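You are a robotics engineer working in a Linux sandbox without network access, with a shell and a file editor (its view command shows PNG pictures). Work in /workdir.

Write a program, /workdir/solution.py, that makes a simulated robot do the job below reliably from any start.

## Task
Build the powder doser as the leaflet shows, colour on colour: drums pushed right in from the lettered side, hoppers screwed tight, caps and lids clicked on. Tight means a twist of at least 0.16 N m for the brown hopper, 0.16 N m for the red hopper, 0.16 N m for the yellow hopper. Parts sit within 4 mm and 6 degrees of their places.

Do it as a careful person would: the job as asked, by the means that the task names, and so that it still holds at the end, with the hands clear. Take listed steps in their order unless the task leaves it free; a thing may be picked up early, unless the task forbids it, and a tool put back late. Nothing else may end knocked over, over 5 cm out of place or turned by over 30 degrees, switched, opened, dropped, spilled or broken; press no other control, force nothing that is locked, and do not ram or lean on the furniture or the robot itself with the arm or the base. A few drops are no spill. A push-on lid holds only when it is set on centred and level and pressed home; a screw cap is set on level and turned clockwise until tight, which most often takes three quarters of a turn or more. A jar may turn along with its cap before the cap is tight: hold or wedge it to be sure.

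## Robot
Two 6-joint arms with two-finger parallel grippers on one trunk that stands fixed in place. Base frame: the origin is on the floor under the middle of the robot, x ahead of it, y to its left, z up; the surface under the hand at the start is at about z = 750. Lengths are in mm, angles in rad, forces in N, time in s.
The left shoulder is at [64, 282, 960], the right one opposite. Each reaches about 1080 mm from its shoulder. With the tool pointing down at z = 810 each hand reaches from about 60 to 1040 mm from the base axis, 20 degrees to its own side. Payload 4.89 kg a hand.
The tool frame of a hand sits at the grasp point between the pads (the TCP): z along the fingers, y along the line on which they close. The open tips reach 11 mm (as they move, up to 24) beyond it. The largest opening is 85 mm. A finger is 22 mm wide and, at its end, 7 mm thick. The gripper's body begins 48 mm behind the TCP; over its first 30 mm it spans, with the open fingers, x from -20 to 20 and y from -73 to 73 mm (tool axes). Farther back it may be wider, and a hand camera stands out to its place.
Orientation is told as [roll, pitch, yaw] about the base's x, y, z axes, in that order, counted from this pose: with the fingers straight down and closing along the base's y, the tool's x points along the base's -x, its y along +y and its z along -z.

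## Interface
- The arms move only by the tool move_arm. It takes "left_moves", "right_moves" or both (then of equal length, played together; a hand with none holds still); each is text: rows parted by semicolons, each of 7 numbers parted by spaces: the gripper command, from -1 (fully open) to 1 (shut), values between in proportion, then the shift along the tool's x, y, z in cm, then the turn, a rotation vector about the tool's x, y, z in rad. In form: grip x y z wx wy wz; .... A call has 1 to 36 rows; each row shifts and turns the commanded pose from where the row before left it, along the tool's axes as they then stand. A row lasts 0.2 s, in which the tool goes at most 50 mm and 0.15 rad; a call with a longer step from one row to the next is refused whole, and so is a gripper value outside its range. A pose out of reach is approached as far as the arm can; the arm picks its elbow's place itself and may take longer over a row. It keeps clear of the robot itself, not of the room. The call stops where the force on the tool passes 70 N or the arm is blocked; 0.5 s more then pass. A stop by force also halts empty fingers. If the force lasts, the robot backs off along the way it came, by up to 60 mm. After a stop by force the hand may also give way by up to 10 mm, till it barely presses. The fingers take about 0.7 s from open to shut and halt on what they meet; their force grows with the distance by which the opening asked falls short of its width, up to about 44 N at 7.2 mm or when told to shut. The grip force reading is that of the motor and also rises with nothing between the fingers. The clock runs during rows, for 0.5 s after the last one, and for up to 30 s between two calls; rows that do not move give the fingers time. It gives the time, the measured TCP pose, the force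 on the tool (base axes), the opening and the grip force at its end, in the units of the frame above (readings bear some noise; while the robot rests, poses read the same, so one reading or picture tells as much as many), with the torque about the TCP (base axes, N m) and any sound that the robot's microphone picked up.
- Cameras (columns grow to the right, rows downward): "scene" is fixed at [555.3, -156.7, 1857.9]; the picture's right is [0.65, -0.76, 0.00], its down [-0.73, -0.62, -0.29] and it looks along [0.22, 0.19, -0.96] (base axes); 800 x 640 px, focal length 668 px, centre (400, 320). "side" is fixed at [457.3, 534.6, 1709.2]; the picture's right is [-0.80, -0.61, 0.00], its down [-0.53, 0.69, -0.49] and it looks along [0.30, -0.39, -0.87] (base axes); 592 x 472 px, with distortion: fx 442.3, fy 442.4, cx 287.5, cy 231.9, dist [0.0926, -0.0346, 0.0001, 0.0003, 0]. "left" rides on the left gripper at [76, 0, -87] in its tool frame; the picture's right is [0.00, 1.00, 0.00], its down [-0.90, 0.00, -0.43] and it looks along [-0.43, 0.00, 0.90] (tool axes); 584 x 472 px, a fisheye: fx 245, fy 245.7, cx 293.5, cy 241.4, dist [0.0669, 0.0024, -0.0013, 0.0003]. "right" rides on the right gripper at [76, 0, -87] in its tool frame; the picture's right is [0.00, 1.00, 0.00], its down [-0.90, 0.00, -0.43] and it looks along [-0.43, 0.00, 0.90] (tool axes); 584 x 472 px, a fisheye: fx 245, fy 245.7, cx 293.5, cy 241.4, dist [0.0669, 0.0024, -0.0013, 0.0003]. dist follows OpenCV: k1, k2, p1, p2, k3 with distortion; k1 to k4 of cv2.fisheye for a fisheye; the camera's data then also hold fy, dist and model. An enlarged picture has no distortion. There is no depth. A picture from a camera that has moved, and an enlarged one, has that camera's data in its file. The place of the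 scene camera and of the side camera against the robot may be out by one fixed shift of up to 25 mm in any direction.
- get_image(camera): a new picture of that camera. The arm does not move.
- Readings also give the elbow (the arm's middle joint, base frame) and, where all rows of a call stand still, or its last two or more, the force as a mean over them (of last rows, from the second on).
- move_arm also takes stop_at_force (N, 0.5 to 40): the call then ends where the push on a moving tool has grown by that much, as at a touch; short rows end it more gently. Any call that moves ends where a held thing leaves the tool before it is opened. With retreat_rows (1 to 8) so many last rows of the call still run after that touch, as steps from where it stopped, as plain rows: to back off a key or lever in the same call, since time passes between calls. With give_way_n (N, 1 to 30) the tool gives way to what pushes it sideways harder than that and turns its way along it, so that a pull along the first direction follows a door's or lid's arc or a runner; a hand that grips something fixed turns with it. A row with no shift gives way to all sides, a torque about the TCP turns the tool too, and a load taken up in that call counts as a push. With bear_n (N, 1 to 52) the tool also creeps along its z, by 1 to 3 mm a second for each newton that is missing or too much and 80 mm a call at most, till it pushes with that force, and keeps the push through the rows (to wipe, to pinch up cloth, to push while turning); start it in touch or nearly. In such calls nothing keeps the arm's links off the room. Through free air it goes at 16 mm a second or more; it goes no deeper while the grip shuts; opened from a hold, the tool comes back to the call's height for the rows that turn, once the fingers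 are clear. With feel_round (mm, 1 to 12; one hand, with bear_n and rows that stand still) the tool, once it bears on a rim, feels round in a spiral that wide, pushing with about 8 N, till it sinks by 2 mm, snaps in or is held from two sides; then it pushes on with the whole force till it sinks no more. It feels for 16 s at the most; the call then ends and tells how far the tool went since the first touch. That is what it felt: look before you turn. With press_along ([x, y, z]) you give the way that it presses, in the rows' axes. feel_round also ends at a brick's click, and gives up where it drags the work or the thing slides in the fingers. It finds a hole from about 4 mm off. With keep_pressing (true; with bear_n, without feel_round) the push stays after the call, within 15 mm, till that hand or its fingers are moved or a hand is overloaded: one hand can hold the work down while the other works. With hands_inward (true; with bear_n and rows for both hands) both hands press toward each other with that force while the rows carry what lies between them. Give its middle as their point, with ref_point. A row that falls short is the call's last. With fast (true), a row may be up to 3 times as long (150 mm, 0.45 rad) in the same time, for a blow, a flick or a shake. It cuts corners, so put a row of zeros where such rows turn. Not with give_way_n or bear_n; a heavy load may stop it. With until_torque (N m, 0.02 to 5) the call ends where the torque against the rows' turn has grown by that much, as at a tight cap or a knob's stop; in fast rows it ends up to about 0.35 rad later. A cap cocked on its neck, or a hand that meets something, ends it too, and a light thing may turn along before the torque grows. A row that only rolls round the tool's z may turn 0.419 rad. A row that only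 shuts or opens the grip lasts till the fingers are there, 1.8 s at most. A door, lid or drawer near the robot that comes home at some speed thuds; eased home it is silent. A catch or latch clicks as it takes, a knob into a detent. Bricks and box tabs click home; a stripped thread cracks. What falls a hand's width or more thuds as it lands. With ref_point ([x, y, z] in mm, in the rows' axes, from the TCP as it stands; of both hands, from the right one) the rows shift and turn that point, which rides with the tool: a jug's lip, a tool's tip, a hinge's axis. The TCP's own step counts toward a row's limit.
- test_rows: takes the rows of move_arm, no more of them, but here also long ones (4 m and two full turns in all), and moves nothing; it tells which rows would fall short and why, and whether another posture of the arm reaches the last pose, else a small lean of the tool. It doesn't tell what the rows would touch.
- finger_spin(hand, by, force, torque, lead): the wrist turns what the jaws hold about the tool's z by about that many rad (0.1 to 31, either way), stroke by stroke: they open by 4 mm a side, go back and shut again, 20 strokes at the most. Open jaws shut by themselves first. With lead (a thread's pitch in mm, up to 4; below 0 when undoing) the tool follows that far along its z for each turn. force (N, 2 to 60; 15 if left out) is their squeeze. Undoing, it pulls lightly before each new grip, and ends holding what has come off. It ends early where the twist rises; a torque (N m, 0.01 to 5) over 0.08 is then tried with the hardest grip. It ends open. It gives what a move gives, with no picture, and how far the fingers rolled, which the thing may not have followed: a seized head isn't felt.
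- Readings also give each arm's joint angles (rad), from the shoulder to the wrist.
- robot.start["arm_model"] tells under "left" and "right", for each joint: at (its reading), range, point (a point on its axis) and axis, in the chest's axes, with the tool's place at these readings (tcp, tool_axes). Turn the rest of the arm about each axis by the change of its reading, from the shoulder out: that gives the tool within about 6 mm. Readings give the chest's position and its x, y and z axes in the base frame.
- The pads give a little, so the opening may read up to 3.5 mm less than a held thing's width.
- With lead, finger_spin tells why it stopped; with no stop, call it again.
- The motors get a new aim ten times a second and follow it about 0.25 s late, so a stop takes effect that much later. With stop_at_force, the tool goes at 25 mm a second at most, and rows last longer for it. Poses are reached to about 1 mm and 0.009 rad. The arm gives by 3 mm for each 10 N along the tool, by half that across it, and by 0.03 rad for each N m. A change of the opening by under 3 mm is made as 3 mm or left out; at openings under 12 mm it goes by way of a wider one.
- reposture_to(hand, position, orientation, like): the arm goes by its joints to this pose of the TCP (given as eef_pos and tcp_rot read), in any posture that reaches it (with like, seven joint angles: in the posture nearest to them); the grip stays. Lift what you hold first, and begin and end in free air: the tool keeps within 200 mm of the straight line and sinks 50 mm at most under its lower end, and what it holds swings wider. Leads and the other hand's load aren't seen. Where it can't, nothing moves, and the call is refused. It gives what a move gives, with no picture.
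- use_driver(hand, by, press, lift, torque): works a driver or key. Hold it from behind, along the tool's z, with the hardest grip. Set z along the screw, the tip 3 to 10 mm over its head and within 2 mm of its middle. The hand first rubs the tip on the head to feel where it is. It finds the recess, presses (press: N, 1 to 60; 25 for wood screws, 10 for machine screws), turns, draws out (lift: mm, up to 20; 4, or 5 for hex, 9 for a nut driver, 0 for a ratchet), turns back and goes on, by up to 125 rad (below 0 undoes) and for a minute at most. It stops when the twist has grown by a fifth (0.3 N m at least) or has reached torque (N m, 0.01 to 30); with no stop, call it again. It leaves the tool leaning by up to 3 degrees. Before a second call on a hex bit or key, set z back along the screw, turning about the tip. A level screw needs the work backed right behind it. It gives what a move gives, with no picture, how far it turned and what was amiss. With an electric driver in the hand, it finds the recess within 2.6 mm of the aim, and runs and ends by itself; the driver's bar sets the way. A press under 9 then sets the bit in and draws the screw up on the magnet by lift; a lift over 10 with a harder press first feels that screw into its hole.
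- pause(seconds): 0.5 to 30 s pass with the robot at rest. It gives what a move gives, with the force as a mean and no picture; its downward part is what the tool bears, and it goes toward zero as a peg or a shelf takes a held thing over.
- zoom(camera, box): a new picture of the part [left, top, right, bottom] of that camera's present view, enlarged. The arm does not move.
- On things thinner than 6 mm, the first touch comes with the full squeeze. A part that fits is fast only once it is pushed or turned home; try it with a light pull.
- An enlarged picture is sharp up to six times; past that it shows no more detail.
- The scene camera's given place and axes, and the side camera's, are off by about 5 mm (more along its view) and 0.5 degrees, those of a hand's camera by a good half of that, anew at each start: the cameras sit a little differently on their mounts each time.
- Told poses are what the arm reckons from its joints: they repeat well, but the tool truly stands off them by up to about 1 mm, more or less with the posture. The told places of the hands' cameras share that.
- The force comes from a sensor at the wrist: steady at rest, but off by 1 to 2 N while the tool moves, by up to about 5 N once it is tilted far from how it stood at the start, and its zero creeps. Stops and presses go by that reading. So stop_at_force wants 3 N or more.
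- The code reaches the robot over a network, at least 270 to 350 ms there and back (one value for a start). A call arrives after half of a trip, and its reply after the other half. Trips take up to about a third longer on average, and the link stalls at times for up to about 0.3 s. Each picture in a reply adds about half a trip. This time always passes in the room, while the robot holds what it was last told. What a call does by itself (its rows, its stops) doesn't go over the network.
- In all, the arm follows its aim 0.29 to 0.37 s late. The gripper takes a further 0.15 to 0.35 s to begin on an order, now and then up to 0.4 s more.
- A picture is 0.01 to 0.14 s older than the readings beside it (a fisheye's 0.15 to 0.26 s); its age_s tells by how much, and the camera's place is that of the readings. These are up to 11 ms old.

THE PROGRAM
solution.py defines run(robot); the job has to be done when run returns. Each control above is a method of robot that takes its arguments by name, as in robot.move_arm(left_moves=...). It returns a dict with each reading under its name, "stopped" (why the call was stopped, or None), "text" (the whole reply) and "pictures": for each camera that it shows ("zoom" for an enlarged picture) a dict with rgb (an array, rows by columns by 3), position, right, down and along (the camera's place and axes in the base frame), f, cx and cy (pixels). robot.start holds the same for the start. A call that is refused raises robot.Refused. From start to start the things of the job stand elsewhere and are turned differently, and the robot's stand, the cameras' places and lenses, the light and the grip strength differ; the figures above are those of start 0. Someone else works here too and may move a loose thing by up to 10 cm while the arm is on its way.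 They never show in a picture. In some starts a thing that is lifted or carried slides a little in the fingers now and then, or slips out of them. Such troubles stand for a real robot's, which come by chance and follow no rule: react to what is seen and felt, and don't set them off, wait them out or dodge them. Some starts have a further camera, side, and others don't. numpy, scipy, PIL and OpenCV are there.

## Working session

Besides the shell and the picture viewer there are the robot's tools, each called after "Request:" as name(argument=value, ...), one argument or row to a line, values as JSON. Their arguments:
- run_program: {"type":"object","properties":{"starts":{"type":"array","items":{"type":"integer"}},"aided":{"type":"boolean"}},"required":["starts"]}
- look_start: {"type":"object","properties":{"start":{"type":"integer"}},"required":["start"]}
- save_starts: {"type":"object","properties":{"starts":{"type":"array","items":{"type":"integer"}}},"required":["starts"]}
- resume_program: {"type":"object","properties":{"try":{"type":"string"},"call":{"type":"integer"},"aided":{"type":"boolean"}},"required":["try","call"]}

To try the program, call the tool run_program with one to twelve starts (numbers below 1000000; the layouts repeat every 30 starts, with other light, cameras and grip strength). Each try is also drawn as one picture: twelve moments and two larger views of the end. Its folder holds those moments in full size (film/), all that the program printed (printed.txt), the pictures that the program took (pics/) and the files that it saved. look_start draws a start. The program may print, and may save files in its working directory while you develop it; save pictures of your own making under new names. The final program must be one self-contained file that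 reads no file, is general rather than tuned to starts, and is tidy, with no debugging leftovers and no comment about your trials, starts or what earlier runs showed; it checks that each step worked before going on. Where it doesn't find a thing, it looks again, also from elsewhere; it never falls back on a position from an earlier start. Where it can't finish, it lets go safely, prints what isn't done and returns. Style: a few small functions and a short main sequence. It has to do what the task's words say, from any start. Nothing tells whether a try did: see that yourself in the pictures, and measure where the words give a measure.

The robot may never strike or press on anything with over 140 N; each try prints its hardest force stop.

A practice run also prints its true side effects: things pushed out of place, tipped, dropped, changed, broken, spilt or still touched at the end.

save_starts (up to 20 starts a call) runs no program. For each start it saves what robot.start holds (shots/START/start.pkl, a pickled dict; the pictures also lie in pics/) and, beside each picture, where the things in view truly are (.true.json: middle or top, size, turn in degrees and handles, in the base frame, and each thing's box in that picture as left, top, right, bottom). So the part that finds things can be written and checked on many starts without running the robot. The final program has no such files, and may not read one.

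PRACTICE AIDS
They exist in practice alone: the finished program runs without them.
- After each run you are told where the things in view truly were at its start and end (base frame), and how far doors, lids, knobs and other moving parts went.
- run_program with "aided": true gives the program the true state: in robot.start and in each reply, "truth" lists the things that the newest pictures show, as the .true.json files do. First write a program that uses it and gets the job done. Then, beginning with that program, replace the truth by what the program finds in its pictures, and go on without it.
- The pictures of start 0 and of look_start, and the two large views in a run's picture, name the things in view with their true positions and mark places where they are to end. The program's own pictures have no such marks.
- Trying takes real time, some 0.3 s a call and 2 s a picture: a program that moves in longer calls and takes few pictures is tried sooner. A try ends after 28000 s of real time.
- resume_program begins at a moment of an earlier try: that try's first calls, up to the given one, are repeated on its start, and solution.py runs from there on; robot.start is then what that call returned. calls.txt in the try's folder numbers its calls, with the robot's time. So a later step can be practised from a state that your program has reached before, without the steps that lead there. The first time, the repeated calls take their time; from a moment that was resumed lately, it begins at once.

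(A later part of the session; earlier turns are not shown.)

View /workdir/runs/002_start0/pics/007_zoom.png

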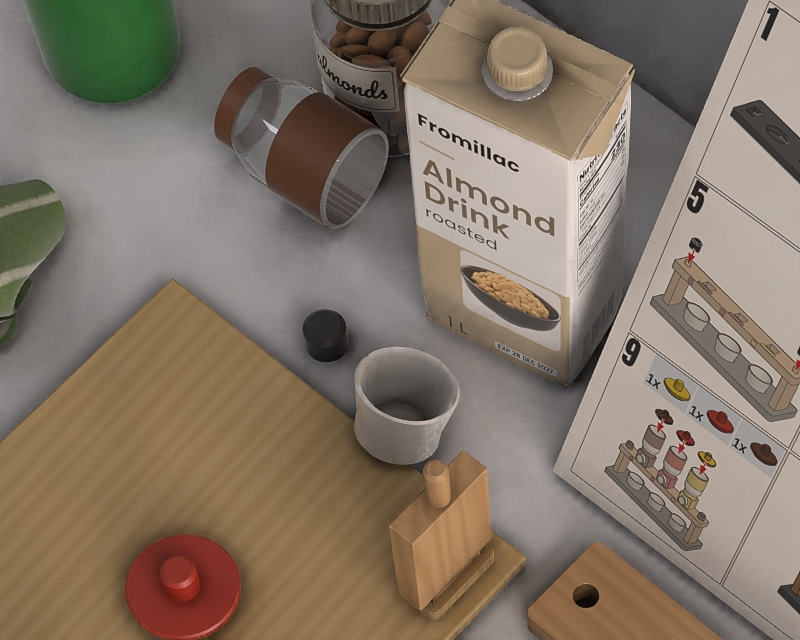

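View /workdir/runs/002_start0/pics/009_zoom.png

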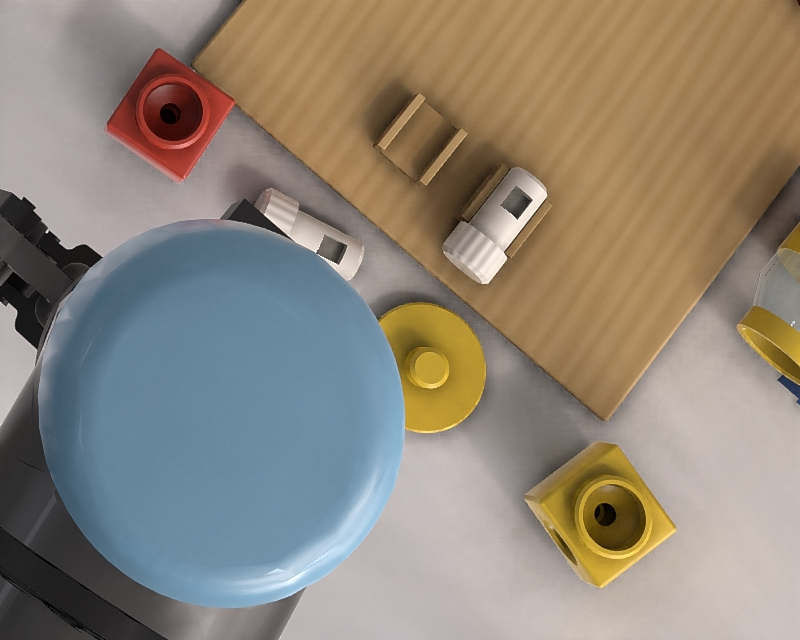

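View /workdir/runs/002_start0/pics/010_zoom.png

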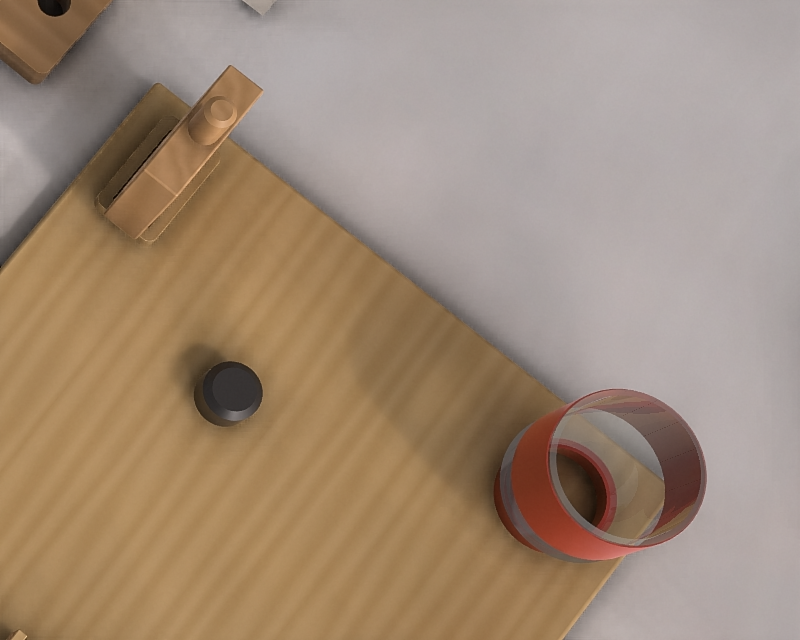

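View /tmp/m0.png

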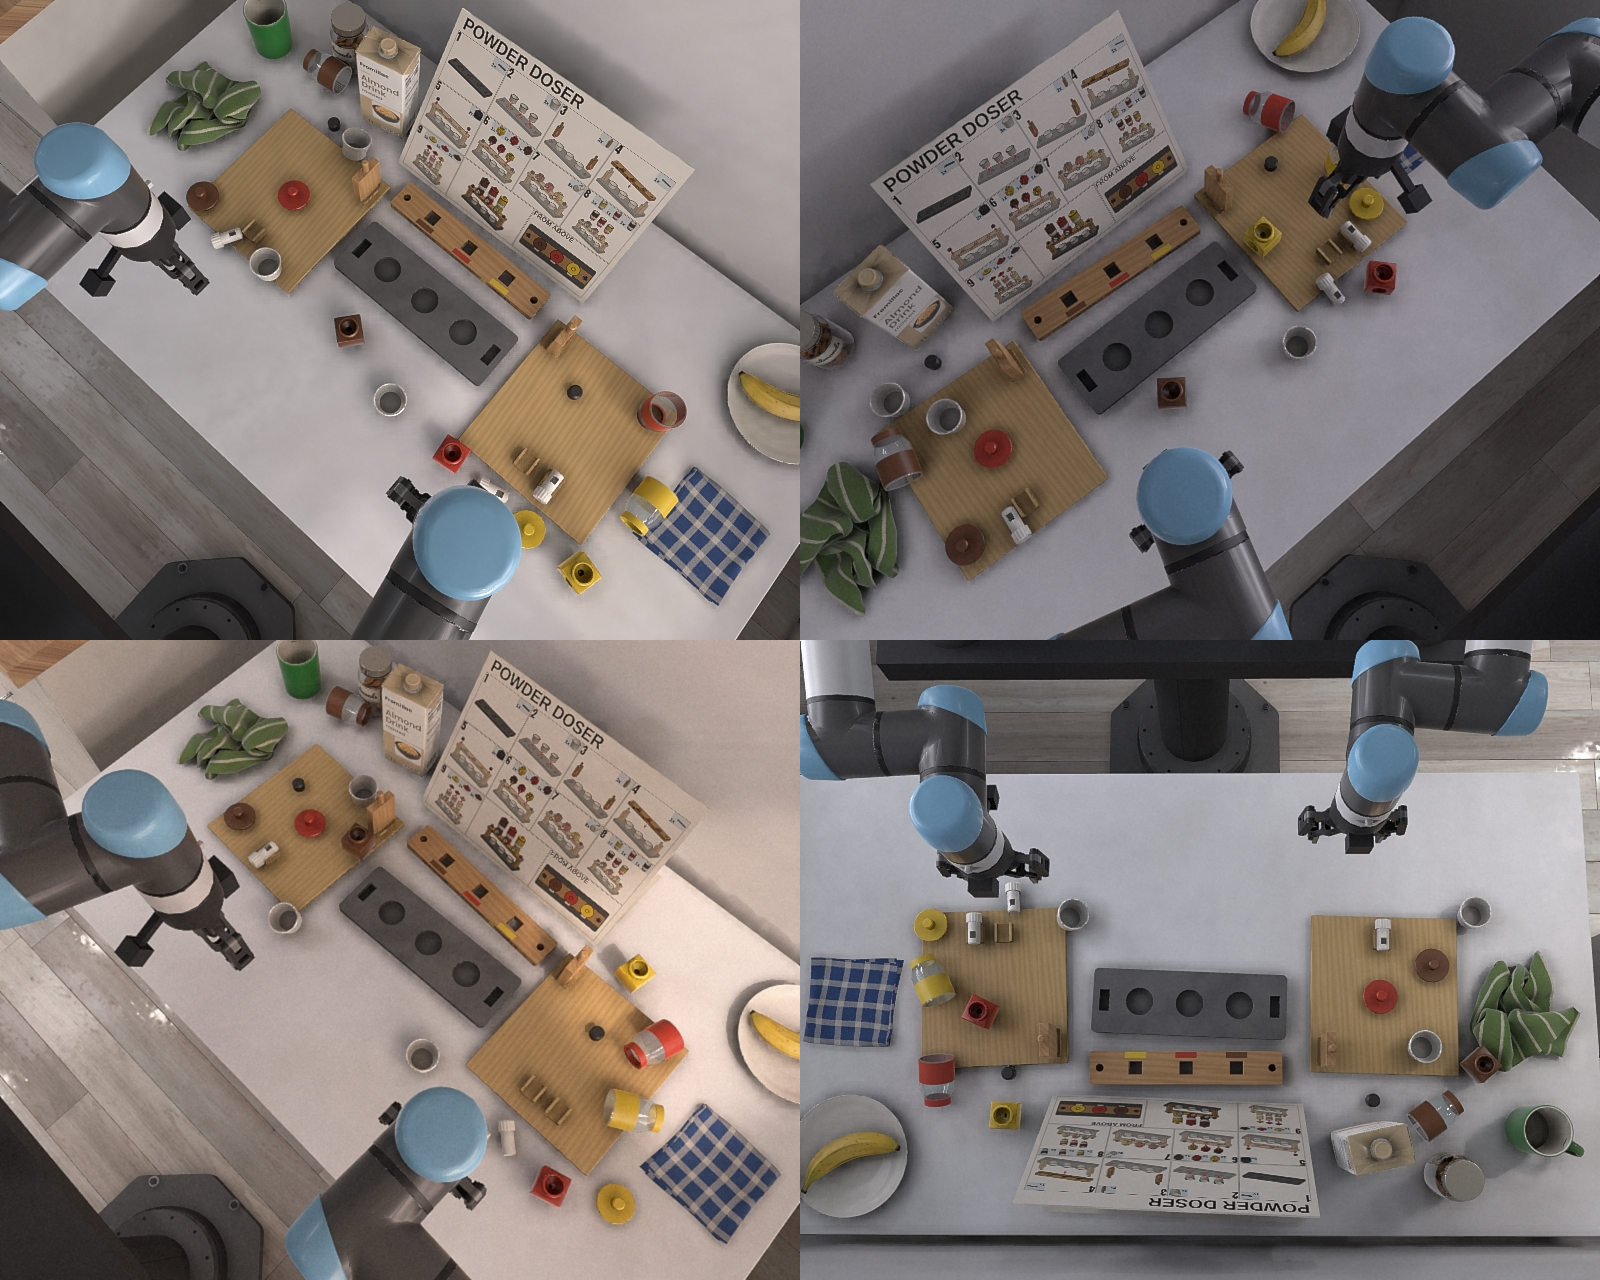

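View /tmp/m1.png

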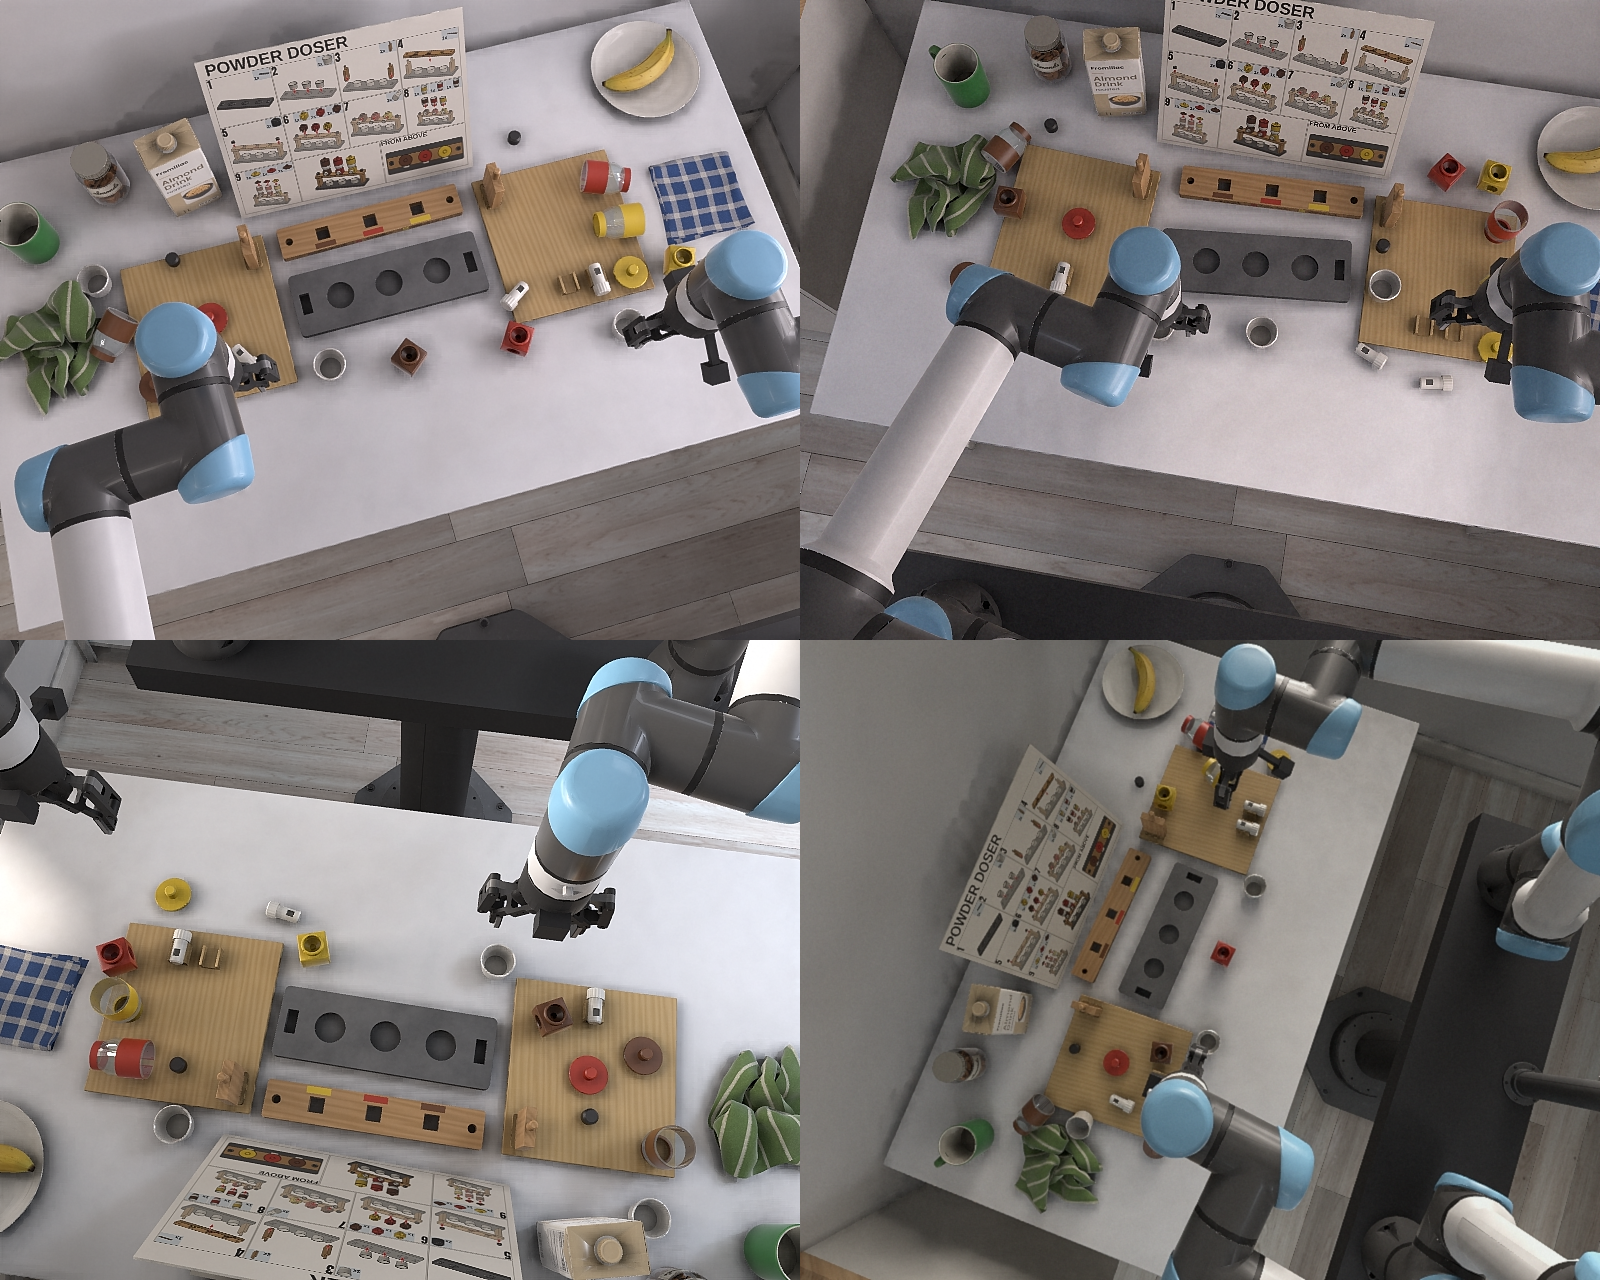

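View /tmp/m2.png

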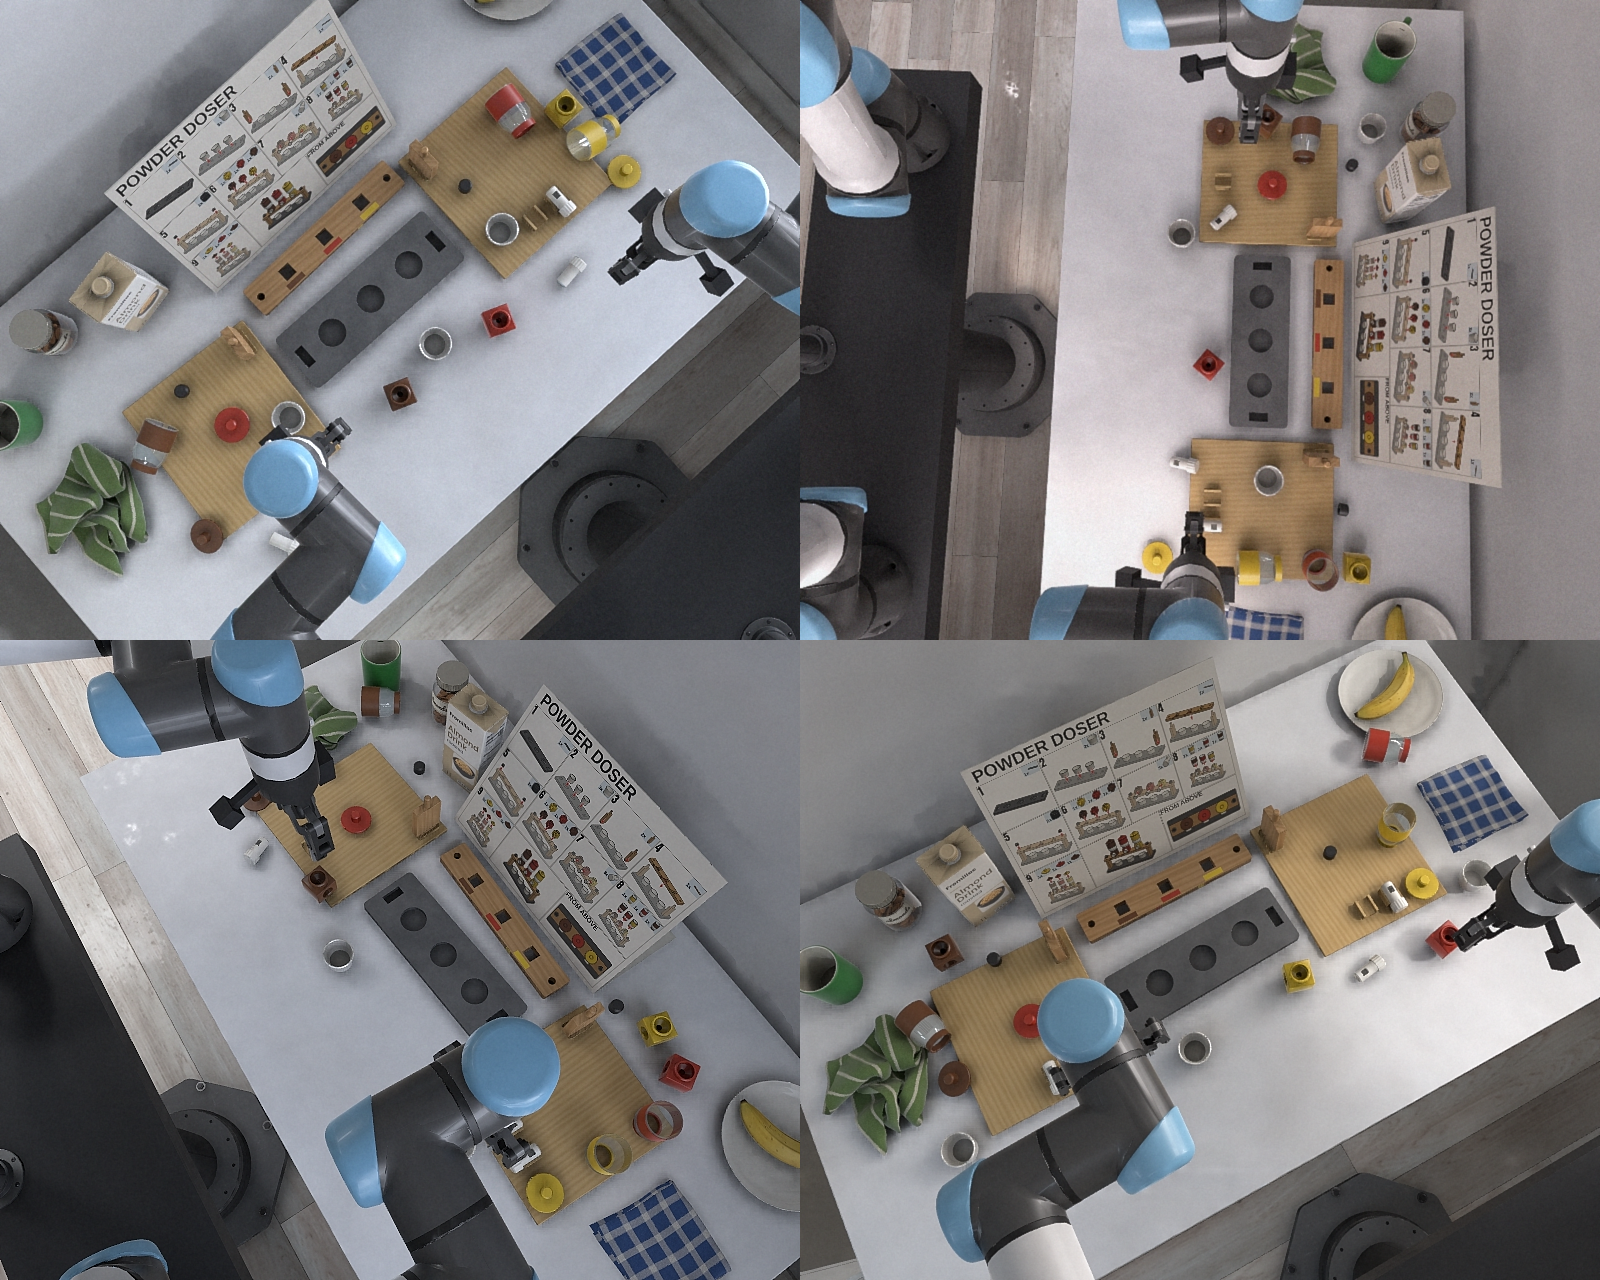

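View /tmp/m3.png

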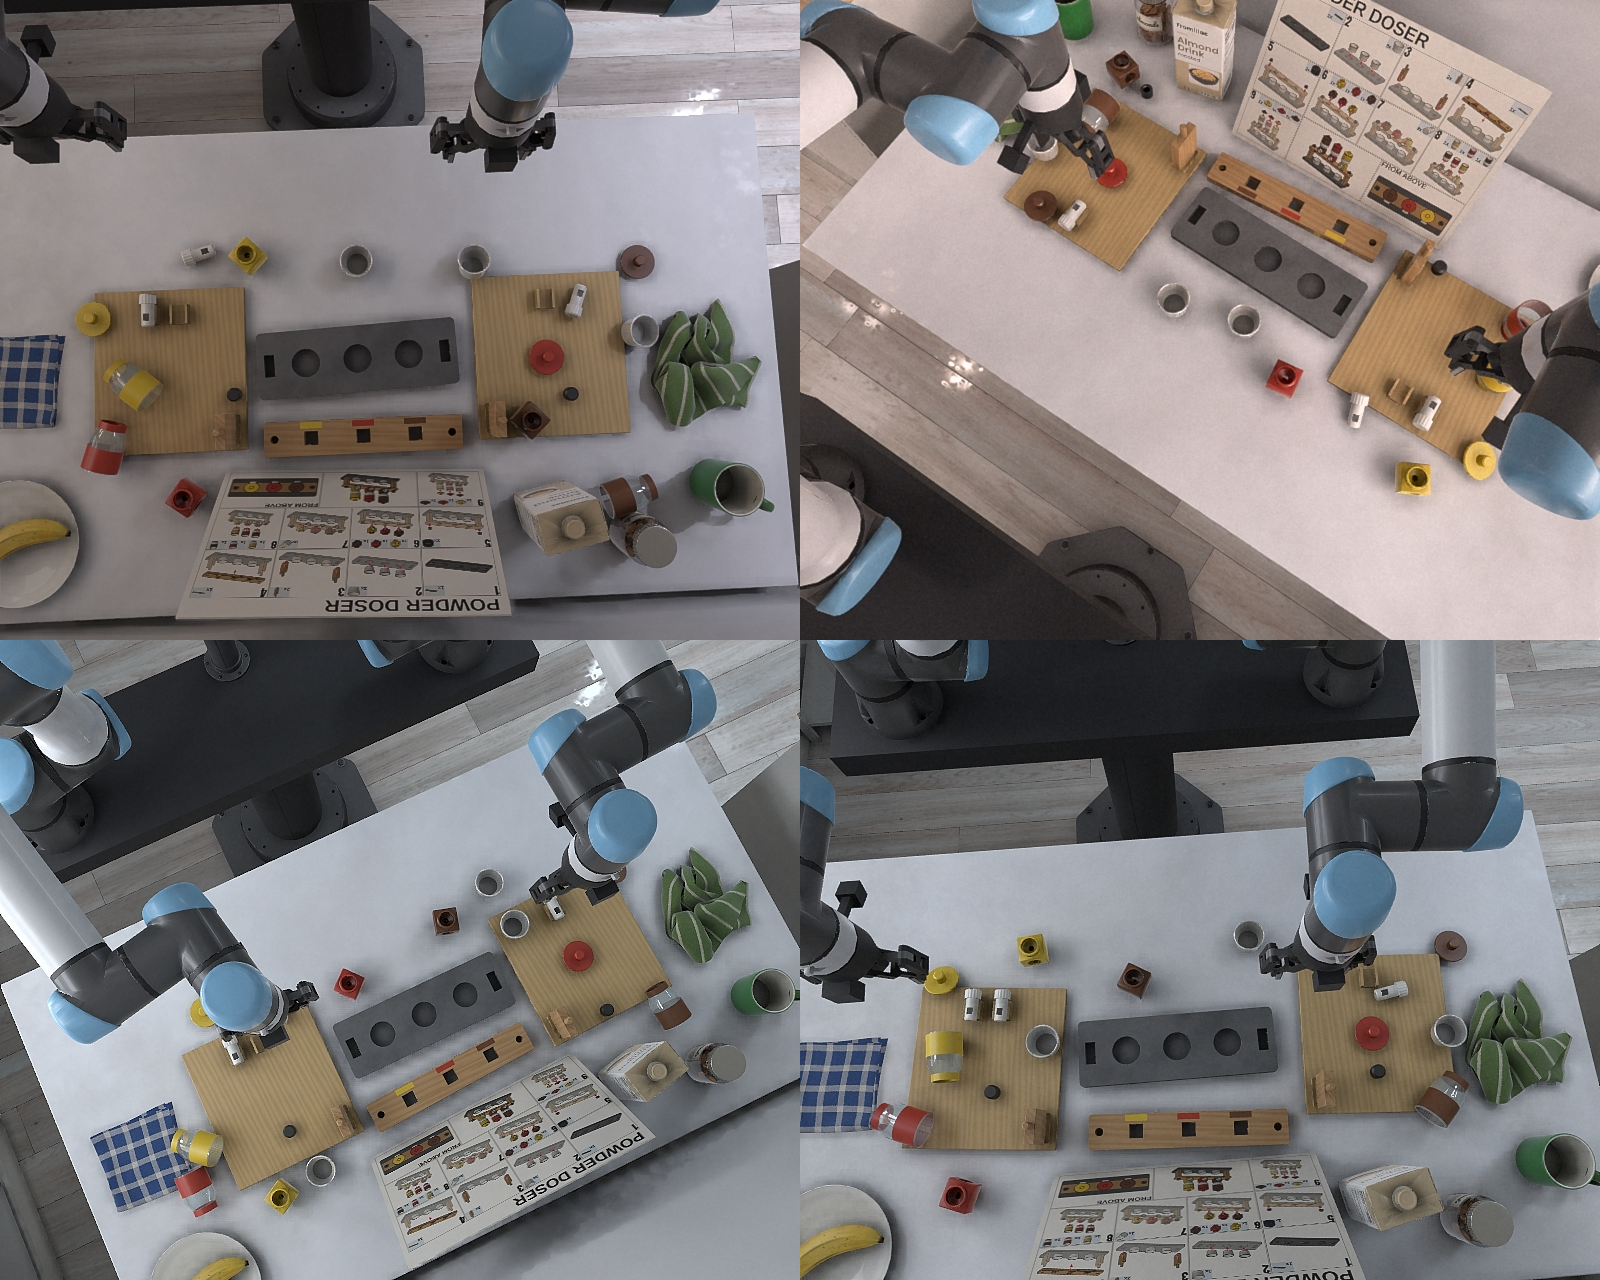

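View /tmp/m4.png

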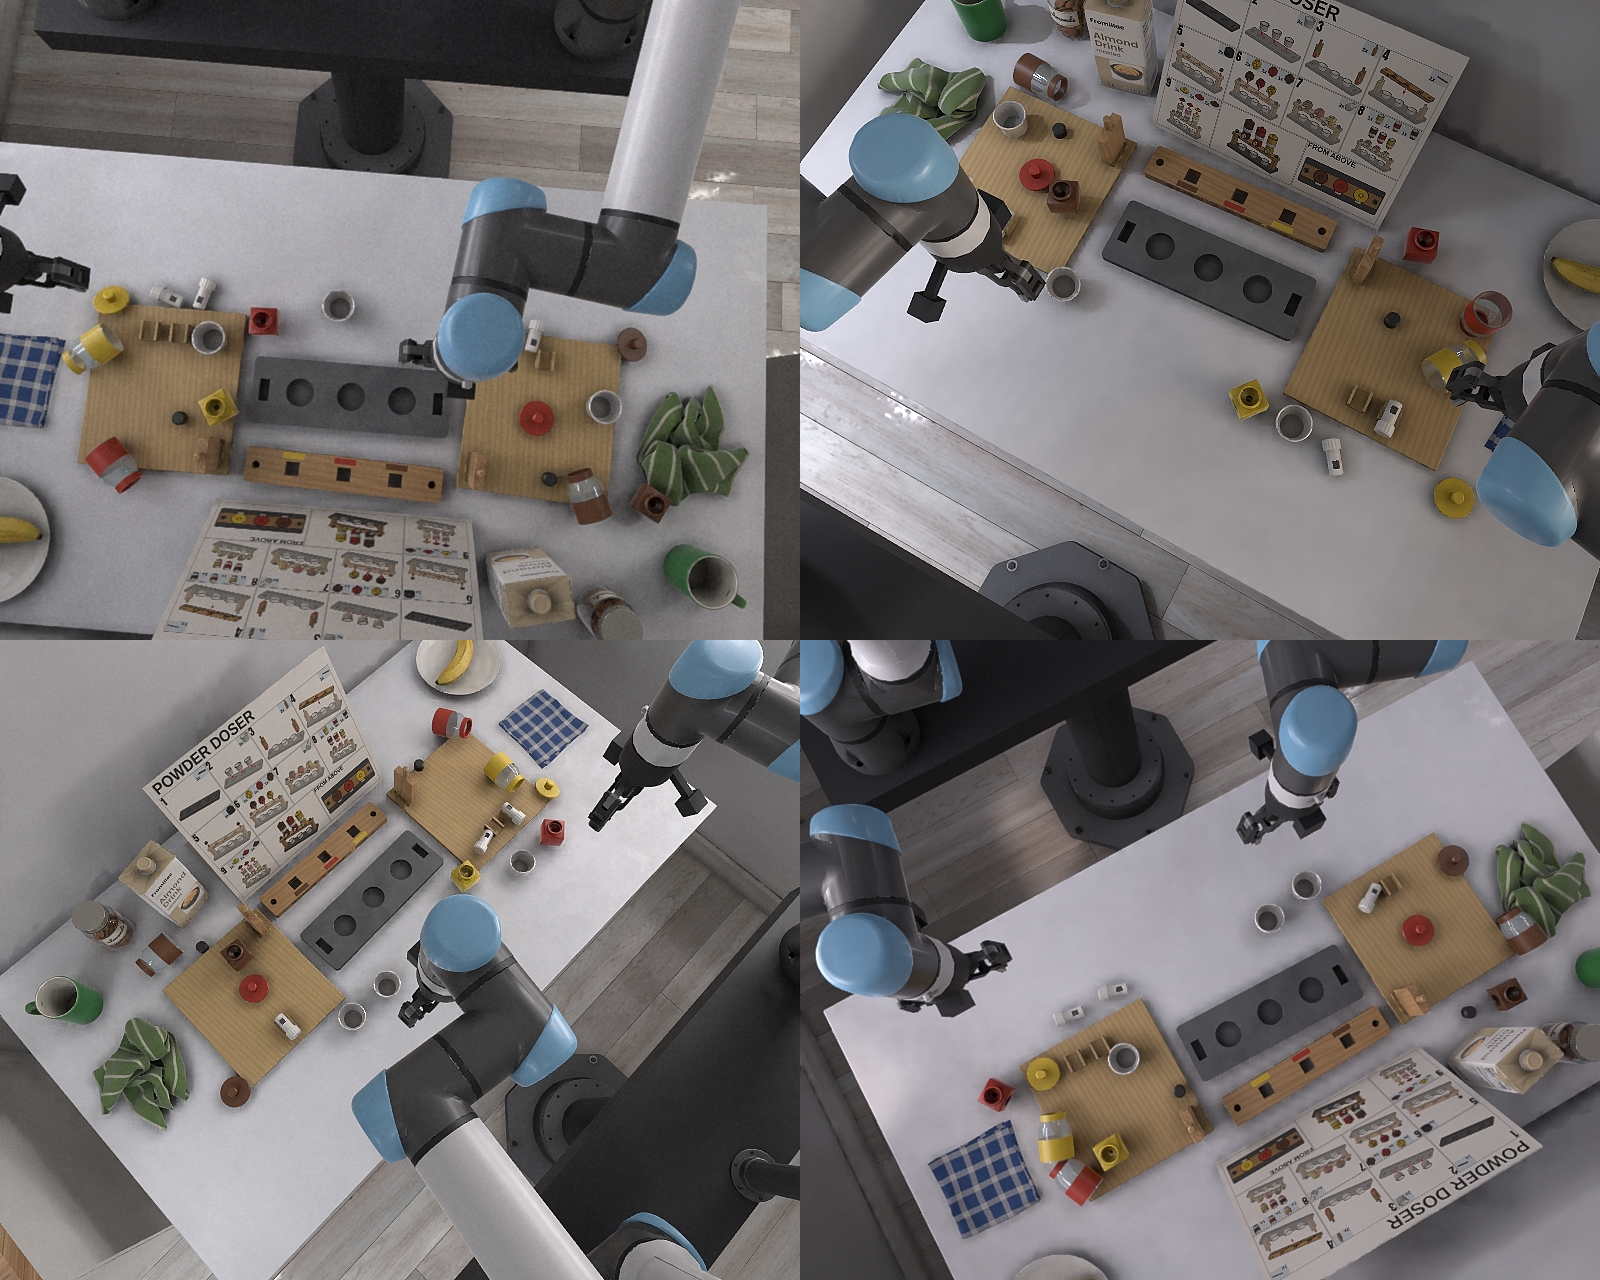

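```bash
cd /workdir; cat > /tmp/tr.py <<'EOF'
import json,glob,pickle,collections
allt=collections.defaultdict(list)
for i in range(20):
    seen={}
    for f in sorted(glob.glob(f'shots/{i}/pics/*.true.json')):
        for t in json.load(open(f))['things']:
            seen[(t['name'],tuple(t['centre']))]=t
    d=pickle.load(open(f'shots/{i}/start.pkl','rb'))
    print(i,len(seen),list(d['pictures']),d['pictures']['scene']['position'],d['pictures']['scene']['f'],d['pictures']['left']['f'],d['pictures']['left'].get('model'),d['left_eef_pos'],d['right_eef_pos'],d['chest position'])
    for t in seen.values(): allt[t['name']].append((i,t))
for n,l in allt.items():
    print(n,l[0][1]['size'],len(l))
    print('   ',' '.join(f"{i}:({t['centre'][0]:.0f},{t['centre'][1]:.0f},{t['centre'][2]:.0f},y{t['yaw']:.0f},t{t['tilt']})" for i,t in l))
EOF
python3 /tmp/tr.py
```

```text
0 16 ['scene', 'right', 'left', 'side'] [ 555.3 -156.7 1857.9] 668.2 245.0 fisheye [613.5, 302.0, 997.8] [587.2, -194.8, 1074.8] [0.0, 0.1, 959.9]
1 16 ['scene', 'right', 'left', 'side'] [ 503.   149.8 1862.7] 703.2 245.0 fisheye [542.9, 139.5, 996.9] [719.9, -284.0, 1002.4] [-0.0, -0.1, 960.0]
2 16 ['scene', 'right', 'left', 'side'] [ 480.7 -339.8 1856.8] 680.5 245.0 fisheye [556.0, 69.0, 1066.2] [552.1, -304.1, 994.4] [-0.0, 0.1, 960.1]
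3 16 ['scene', 'right', 'left', 'side'] [ 930.6   56.8 2260.5] 879.2 245.0 fisheye [551.1, 238.1, 1027.5] [610.4, -256.0, 1030.7] [-0.0, -0.0, 960.0]
4 16 ['scene', 'right', 'left', 'side'] [ 396.2  177.4 2200.8] 879.2 245.0 fisheye [659.8, 315.3, 1069.5] [592.3, -279.1, 1036.7] [-0.1, -0.1, 960.0]
5 16 ['scene', 'right', 'left', 'side'] [ 262.6   64.1 2214.5] 879.2 245.0 fisheye [531.5, 176.9, 1025.2] [580.2, -246.1, 1095.0] [0.1, 0.1, 960.0]
6 16 ['scene', 'right', 'left', 'side'] [ 983.7   43.4 1827.6] 717.7 245.0 fisheye [644.9, 161.9, 1036.1] [616.8, -391.1, 1098.2] [-0.0, 0.1, 960.1]
7 16 ['scene', 'right', 'left', 'side'] [ 587.   138.2 1934.4] 514.3 245.0 fisheye [584.2, 226.1, 1084.6] [694.3, -309.3, 1039.4] [-0.0, 0.2, 960.1]
8 16 ['scene', 'right', 'left', 'side'] [ 584.4  194.3 2229.1] 879.2 245.0 fisheye [612.4, 322.1, 1028.0] [522.5, -201.9, 1076.2] [-0.2, 0.1, 960.1]
9 16 ['scene', 'right', 'left', 'side'] [ 630.6  -51.1 1891.8] 586.3 245.0 fisheye [686.7, 373.5, 1058.9] [630.6, -284.9, 1017.3] [-0.1, -0.2, 960.1]
10 16 ['scene', 'right', 'left', 'side'] [ 418.7 -341.7 1851.2] 654.0 245.0 fisheye [550.9, 103.8, 1095.6] [541.3, -315.3, 1049.1] [0.0, -0.1, 960.1]
11 16 ['scene', 'right', 'left', 'side'] [ 420.8  253.4 1946.4] 717.2 245.0 fisheye [582.3, 303.0, 1026.3] [510.7, -231.3, 1011.6] [0.1, -0.1, 960.1]
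12 16 ['scene', 'right', 'left', 'side'] [ 836.4  101.6 1924.1] 702.3 245.0 fisheye [555.2, 232.9, 1056.6] [530.7, -273.6, 1079.9] [-0.2, -0.0, 959.6]
13 16 ['scene', 'right', 'left', 'side'] [ 345.5  -89.7 1811.2] 670.2 245.0 fisheye [646.2, 332.2, 1002.9] [645.7, -284.4, 1051.1] [0.1, 0.1, 960.2]
14 16 ['scene', 'right', 'left', 'side'] [ 782.1  -27.3 2262.7] 803.4 245.0 fisheye [630.1, 317.1, 1085.5] [615.9, -170.2, 1063.6] [0.1, 0.1, 959.9]
15 16 ['scene', 'right', 'left', 'side'] [ 931.4   66.7 1886.8] 666.7 245.0 fisheye [688.2, 246.6, 993.5] [659.5, -329.7, 1012.4] [-0.2, 0.2, 960.1]
16 16 ['scene', 'right', 'left', 'side'] [ 756.3  103.2 1899.7] 673.2 245.0 fisheye [688.5, 197.0, 1007.4] [638.5, -314.0, 1085.5] [-0.1, -0.0, 960.1]
17 16 ['scene', 'right', 'left', 'side'] [ 371.5 -187.2 1834.1] 711.2 245.0 fisheye [529.9, 182.1, 1016.3] [656.0, -415.4, 1007.7] [0.1, 0.0, 960.1]
18 16 ['scene', 'right', 'left', 'side'] [ 449.2  361.6 1843.9] 547.5 245.0 fisheye [520.7, 209.5, 1048.2] [526.9, -189.2, 1084.2] [0.0, 0.1, 960.1]
19 16 ['scene', 'right', 'left', 'side'] [ 827.8 -162.6 1896. ] 618.7 245.0 fisheye [613.0, 84.3, 1004.7] [600.6, -416.9, 1017.0] [-0.1, -0.0, 960.0]
doser plinth [330.0, 110.0, 16.0] 20
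    0:(864,52,758,y-90,t0) 1:(795,0,758,y-90,t0) 2:(833,-54,758,y-88,t0) 3:(767,6,758,y-92,t0) 4:(845,50,758,y-90,t0) 5:(726,52,758,y-85,t0) 6:(749,-8,758,y-91,t0) 7:(739,-46,758,y-93,t0) 8:(745,100,758,y-90,t0) 9:(745,50,758,y-90,t0) 10:(694,-53,758,y-85,t0) 11:(724,103,758,y-87,t0) 12:(798,45,758,y-87,t0) 13:(755,56,758,y-92,t0) 14:(695,50,758,y-90,t0) 15:(745,50,758,y-90,t0) 16:(745,50,758,y-90,t0) 17:(745,1,758,y-87,t0) 18:(782,103,758,y-88,t0) 19:(851,-43,758,y-92,t0)
doser bridge [324.0, 56.0, 16.0] 20
    0:(989,56,758,y-91,t0) 1:(916,2,758,y-93,t0) 2:(968,-53,758,y-93,t0) 3:(875,0,758,y-90,t0) 4:(963,52,758,y-89,t0) 5:(865,43,758,y-88,t0) 6:(865,-9,758,y-91,t0) 7:(880,-45,758,y-93,t0) 8:(874,89,758,y-88,t0) 9:(875,50,758,y-90,t0) 10:(825,-50,758,y-90,t0) 11:(871,100,758,y-89,t0) 12:(925,50,758,y-90,t0) 13:(868,67,758,y-87,t0) 14:(819,44,758,y-87,t0) 15:(881,59,758,y-93,t0) 16:(872,49,758,y-92,t0) 17:(879,14,758,y-88,t0) 18:(921,112,758,y-90,t0) 19:(965,-33,758,y-89,t0)
beech upright [16.0, 54.0, 106.0] 40
    0:(955,265,813,y-90,t0) 0:(955,-165,813,y-90,t0) 1:(890,222,813,y-93,t0) 1:(905,-215,813,y-90,t0) 2:(946,168,813,y-93,t0) 2:(955,-265,813,y-90,t0) 3:(848,234,813,y-92,t0) 3:(833,-226,813,y-88,t0) 4:(955,265,813,y-90,t0) 4:(955,-165,813,y-90,t0) 5:(838,270,813,y-93,t0) 5:(855,-165,813,y-90,t0) 6:(861,207,813,y-90,t0) 6:(855,-215,813,y-90,t0) 7:(842,174,813,y-89,t0) 7:(855,-265,813,y-90,t0) 8:(829,310,813,y-94,t0) 8:(855,-115,813,y-90,t0) 9:(855,265,813,y-90,t0) 9:(855,-165,813,y-90,t0) 10:(808,177,813,y-86,t0) 10:(813,-281,813,y-92,t0) 11:(855,315,813,y-90,t0) 11:(863,-110,813,y-90,t0) 12:(905,265,813,y-90,t0) 12:(905,-165,813,y-90,t0) 13:(840,278,813,y-91,t0) 13:(865,-156,813,y-90,t0) 14:(818,268,813,y-88,t0) 14:(805,-165,813,y-90,t0) 15:(840,281,813,y-93,t0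) 15:(860,-180,813,y-95,t0) 16:(844,262,813,y-93,t0) 16:(855,-165,813,y-90,t0) 17:(854,236,813,y-89,t0) 17:(855,-215,813,y-90,t0) 18:(905,315,813,y-90,t0) 18:(905,-115,813,y-90,t0) 19:(953,178,813,y-88,t0) 19:(949,-258,813,y-90,t0)
portion cup [53.0, 53.0, 36.0] 60
    0:(730,295,778,y104,t0) 0:(1005,339,774,y64,t19) 0:(694,-18,768,y-156,t0) 1:(880,344,778,y65,t0) 1:(960,399,768,y0,t0) 1:(627,-151,768,y-25,t0) 2:(692,152,773,y56,t17) 2:(966,234,778,y101,t0) 2:(679,-183,768,y-65,t0) 3:(613,492,768,y4,t0) 3:(842,396,778,y53,t0) 3:(617,-197,774,y-144,t22) 4:(729,182,768,y24,t0) 4:(975,531,768,y83,t0) 4:(665,-317,768,y91,t0) 5:(604,24,768,y-106,t0) 5:(588,196,768,y171,t0) 5:(716,-168,778,y2,t0) 6:(611,148,768,y-68,t0) 6:(955,392,768,y-25,t0) 6:(921,-290,768,y-144,t0) 7:(571,152,768,y122,t0) 7:(769,411,774,y-6,t21) 7:(592,-215,768,y138,t0) 8:(617,71,768,y-124,t0) 8:(686,329,778,y152,t0) 8:(684,-136,778,y-180,t0) 9:(586,250,768,y-25,t0) 9:(953,477,768,y57,t0) 9:(764,-207,778,y178,t0) 10:(538,40,768,y4,t0) 10:(708,413,773,y-64,t17) 10:(534,-333,768,y-171,t0) 11:(590,189,768,y57,t0) 11:(622,589,768,y-148,t0) 11:(630,-388,768,y45,t0) 12:(650,243,773,y126,t16) 12:(775,510,773,y23,t16) 12:(639,50,768,y87,t0) 13:(606,147,768,y121,t0) 13:(723,498,778,y134,t0) 13:(637,31,768,y39,t0) 14:(618,272,778,y-88,t0) 14:(525,267,768,y-13,t0) 14:(869,-239,768,y-56,t0) 15:(566,189,768,y-145,t0) 15:(761,501,778,y142,t0) 15:(723,-169,778,y-80,t0) 16:(597,17,768,y-89,t0) 16:(728,464,778,y-92,t0) 16:(669,-189,778,y-66,t0) 17:(611,186,773,y-137,t15) 17:(820,410,778,y125,t0) 17:(582,-224,768,y-96,t0) 18:(627,216,768,y-122,t0) 18:(629,309,768,y108,t0) 18:(613,-170,768,y-47,t0) 19:(704,39,768,y-115,t0) 19:(684,129,768,y-109,t0) 19:(796,-308,778,y-50,t0)
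brown valve housing [44.0, 44.0, 58.0] 20
    0:(736,109,779,y140,t0) 1:(691,55,779,y-37,t0) 2:(880,162,789,y98,t0) 3:(871,488,779,y131,t0) 4:(706,53,779,y129,t0) 5:(758,487,789,y89,t0) 6:(692,235,789,y27,t0) 7:(658,207,789,y-167,t0) 8:(594,169,779,y-20,t0) 9:(743,475,789,y144,t0) 10:(576,169,789,y11,t0) 11:(931,486,779,y-89,t0) 12:(910,318,789,y43,t0) 13:(924,467,779,y-19,t0) 14:(557,160,779,y74,t0) 15:(631,-13,779,y-31,t0) 16:(875,546,779,y-120,t0) 17:(735,255,789,y112,t0) 18:(875,385,789,y86,t0) 19:(1030,338,779,y-2,t0)
dosing drum [26.0, 53.0, 26.0] 60
    0:(723,388,770,y-118,t0) 0:(693,-233,762,y-166,t5) 0:(755,-295,776,y-90,t0) 1:(687,356,772,y-94,t5) 1:(662,-254,768,y93,t21) 1:(705,-345,776,y-90,t0) 2:(751,273,776,y-93,t0) 2:(653,-316,762,y-177,t122) 2:(679,-365,762,y-42,t175) 3:(651,335,776,y-92,t0) 3:(583,-301,767,y-84,t10) 3:(639,-364,776,y-88,t0) 4:(778,314,772,y-59,t5) 4:(766,-151,772,y-146,t5) 4:(755,-295,776,y-90,t0) 5:(644,376,776,y-93,t0) 5:(599,-164,762,y-26,t5) 5:(570,-276,762,y9,t5) 6:(661,302,776,y-90,t0) 6:(571,-199,762,y-9,t5) 6:(655,-345,776,y-90,t0) 7:(702,340,772,y-94,t5) 7:(655,-345,776,y-90,t0) 7:(655,-395,776,y-90,t0) 8:(537,470,762,y111,t142) 8:(555,-180,762,y-165,t122) 8:(655,-245,776,y-90,t0) 9:(666,285,772,y133,t5) 9:(608,-187,768,y83,t21) 9:(655,-295,776,y-90,t0) 10:(518,307,762,y-61,t21) 10:(611,-354,776,y-92,t0) 10:(609,-404,776,y-92,t0) 11:(656,410,776,y-90,t0) 11:(574,-139,762,y8,t5) 11:(664,-240,776,y-90,t0) 12:(719,412,772,y68,t5) 12:(613,-213,762,y17,t5) 12:(705,-295,776,y-90,t0) 13:(642,376,776,y-91,t0) 13:(611,-193,767,y107,t19) 13:(665,-286,776,y-90,t0) 14:(616,357,776,y-88,t0) 14:(574,-186,771,y61,t12) 14:(605,-295,776,y-90,t0) 15:(683,420,772,y-171,t5) 15:(654,-241,776,y-95,t0) 15:(649,-290,776,y-95,t0) 16:(619,348,770,y-102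,t0) 16:(592,-215,762,y-106,t5) 16:(602,-275,762,y-20,t5) 17:(653,327,776,y-89,t0) 17:(568,-298,762,y126,t5) 17:(655,-345,776,y-90,t0) 18:(705,410,776,y-90,t0) 18:(704,-153,772,y-165,t5) 18:(705,-245,776,y-90,t0) 19:(760,222,772,y32,t5) 19:(678,-271,762,y-19,t5) 19:(679,-360,762,y-10,t5)
red valve housing [44.0, 44.0, 58.0] 20
    0:(692,-148,779,y-174,t0) 1:(625,-324,779,y-137,t0) 2:(666,-456,779,y15,t0) 3:(784,-342,789,y-114,t0) 4:(690,-129,779,y-124,t0) 5:(942,-253,779,y144,t0) 6:(690,-430,789,y-151,t0) 7:(607,-43,779,y174,t0) 8:(576,-31,779,y-111,t0) 9:(647,-1,779,y52,t0) 10:(897,-434,779,y-152,t0) 11:(555,-273,779,y-79,t0) 12:(1008,-234,779,y144,t0) 13:(589,-72,779,y7,t0) 14:(587,-52,779,y40,t0) 15:(952,-302,779,y-111,t0) 16:(634,-103,779,y-87,t0) 17:(927,-280,779,y105,t0) 18:(613,-266,779,y-50,t0) 19:(741,-531,779,y123,t0)
yellow valve housing [44.0, 44.0, 58.0] 20
    0:(684,-405,779,y-105,t0) 1:(797,-219,789,y-174,t0) 2:(1024,-344,779,y168,t0) 3:(954,-297,779,y-3,t0) 4:(748,-436,779,y-22,t0) 5:(946,-336,779,y-100,t0) 6:(632,-137,779,y17,t0) 7:(858,-339,789,y-174,t0) 8:(767,-353,779,y89,t0) 9:(927,-358,779,y-4,t0) 10:(914,-358,779,y-105,t0) 11:(616,-20,779,y164,t0) 12:(624,-127,779,y46,t0) 13:(562,-311,779,y-64,t0) 14:(879,-320,779,y29,t0) 15:(562,-185,779,y97,t0) 16:(780,-160,789,y34,t0) 17:(582,-150,779,y-129,t0) 18:(675,-61,779,y-7,t0) 19:(923,-402,789,y1,t0)
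black locking cap [22.0, 22.0, 17.0] 40
    0:(1018,406,758,y152,t0) 0:(904,-237,768,y-69,t0) 1:(976,317,758,y128,t0) 1:(897,-328,768,y106,t0) 2:(899,341,768,y-118,t0) 2:(905,-362,768,y-163,t0) 3:(929,313,758,y89,t0) 3:(884,-300,758,y68,t0) 4:(981,397,768,y-123,t0) 4:(1054,-240,758,y125,t0) 5:(928,456,758,y158,t0) 5:(794,-161,768,y96,t0) 6:(826,304,768,y-89,t0) 6:(835,-307,768,y-86,t0) 7:(843,268,768,y99,t0) 7:(938,-370,758,y-159,t0) 8:(837,433,768,y-94,t0) 8:(781,-145,768,y-100,t0) 9:(919,407,758,y-26,t0) 9:(908,-261,761,y82,t90) 10:(876,301,758,y-45,t0) 10:(893,-290,758,y159,t0) 11:(887,419,768,y20,t0) 11:(789,-188,768,y-150,t0) 12:(872,393,768,y105,t0) 12:(849,-158,768,y114,t0) 13:(921,415,758,y119,t180) 13:(895,-193,768,y56,t0) 14:(833,360,768,y143,t0) 14:(782,-263,768,y-58,t0) 15:(815,378,768,y35,t0) 15:(796,-258,768,y15,t0) 16:(852,386,768,y-93,t0) 16:(803,-228,768,y-153,t0) 17:(845,336,768,y-133,t0) 17:(799,-290,768,y-9,t0) 18:(953,425,758,y-79,t0) 18:(935,-190,768,y159,t0) 19:(1028,272,758,y44,t0) 19:(893,-253,768,y-40,t0)
brown hopper [56.0, 56.0, 78.0] 20
    0:(1086,485,778,y-175,t90) 1:(877,437,788,y-17,t90) 2:(1086,393,778,y14,t90) 3:(952,413,778,y124,t90) 4:(870,517,780,y135,t76) 5:(867,518,778,y61,t90) 6:(860,403,799,y-90,t0) 7:(872,430,780,y65,t75) 8:(797,523,788,y116,t90) 9:(820,441,788,y-93,t90) 10:(888,463,778,y55,t90) 11:(829,565,778,y111,t90) 12:(1036,473,778,y-165,t90) 13:(814,450,788,y-179,t90) 14:(871,460,782,y-20,t96) 15:(867,472,788,y157,t90) 16:(871,443,788,y-172,t90) 17:(913,410,778,y-94,t90) 18:(992,497,778,y92,t90) 19:(944,425,778,y95,t90)
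```

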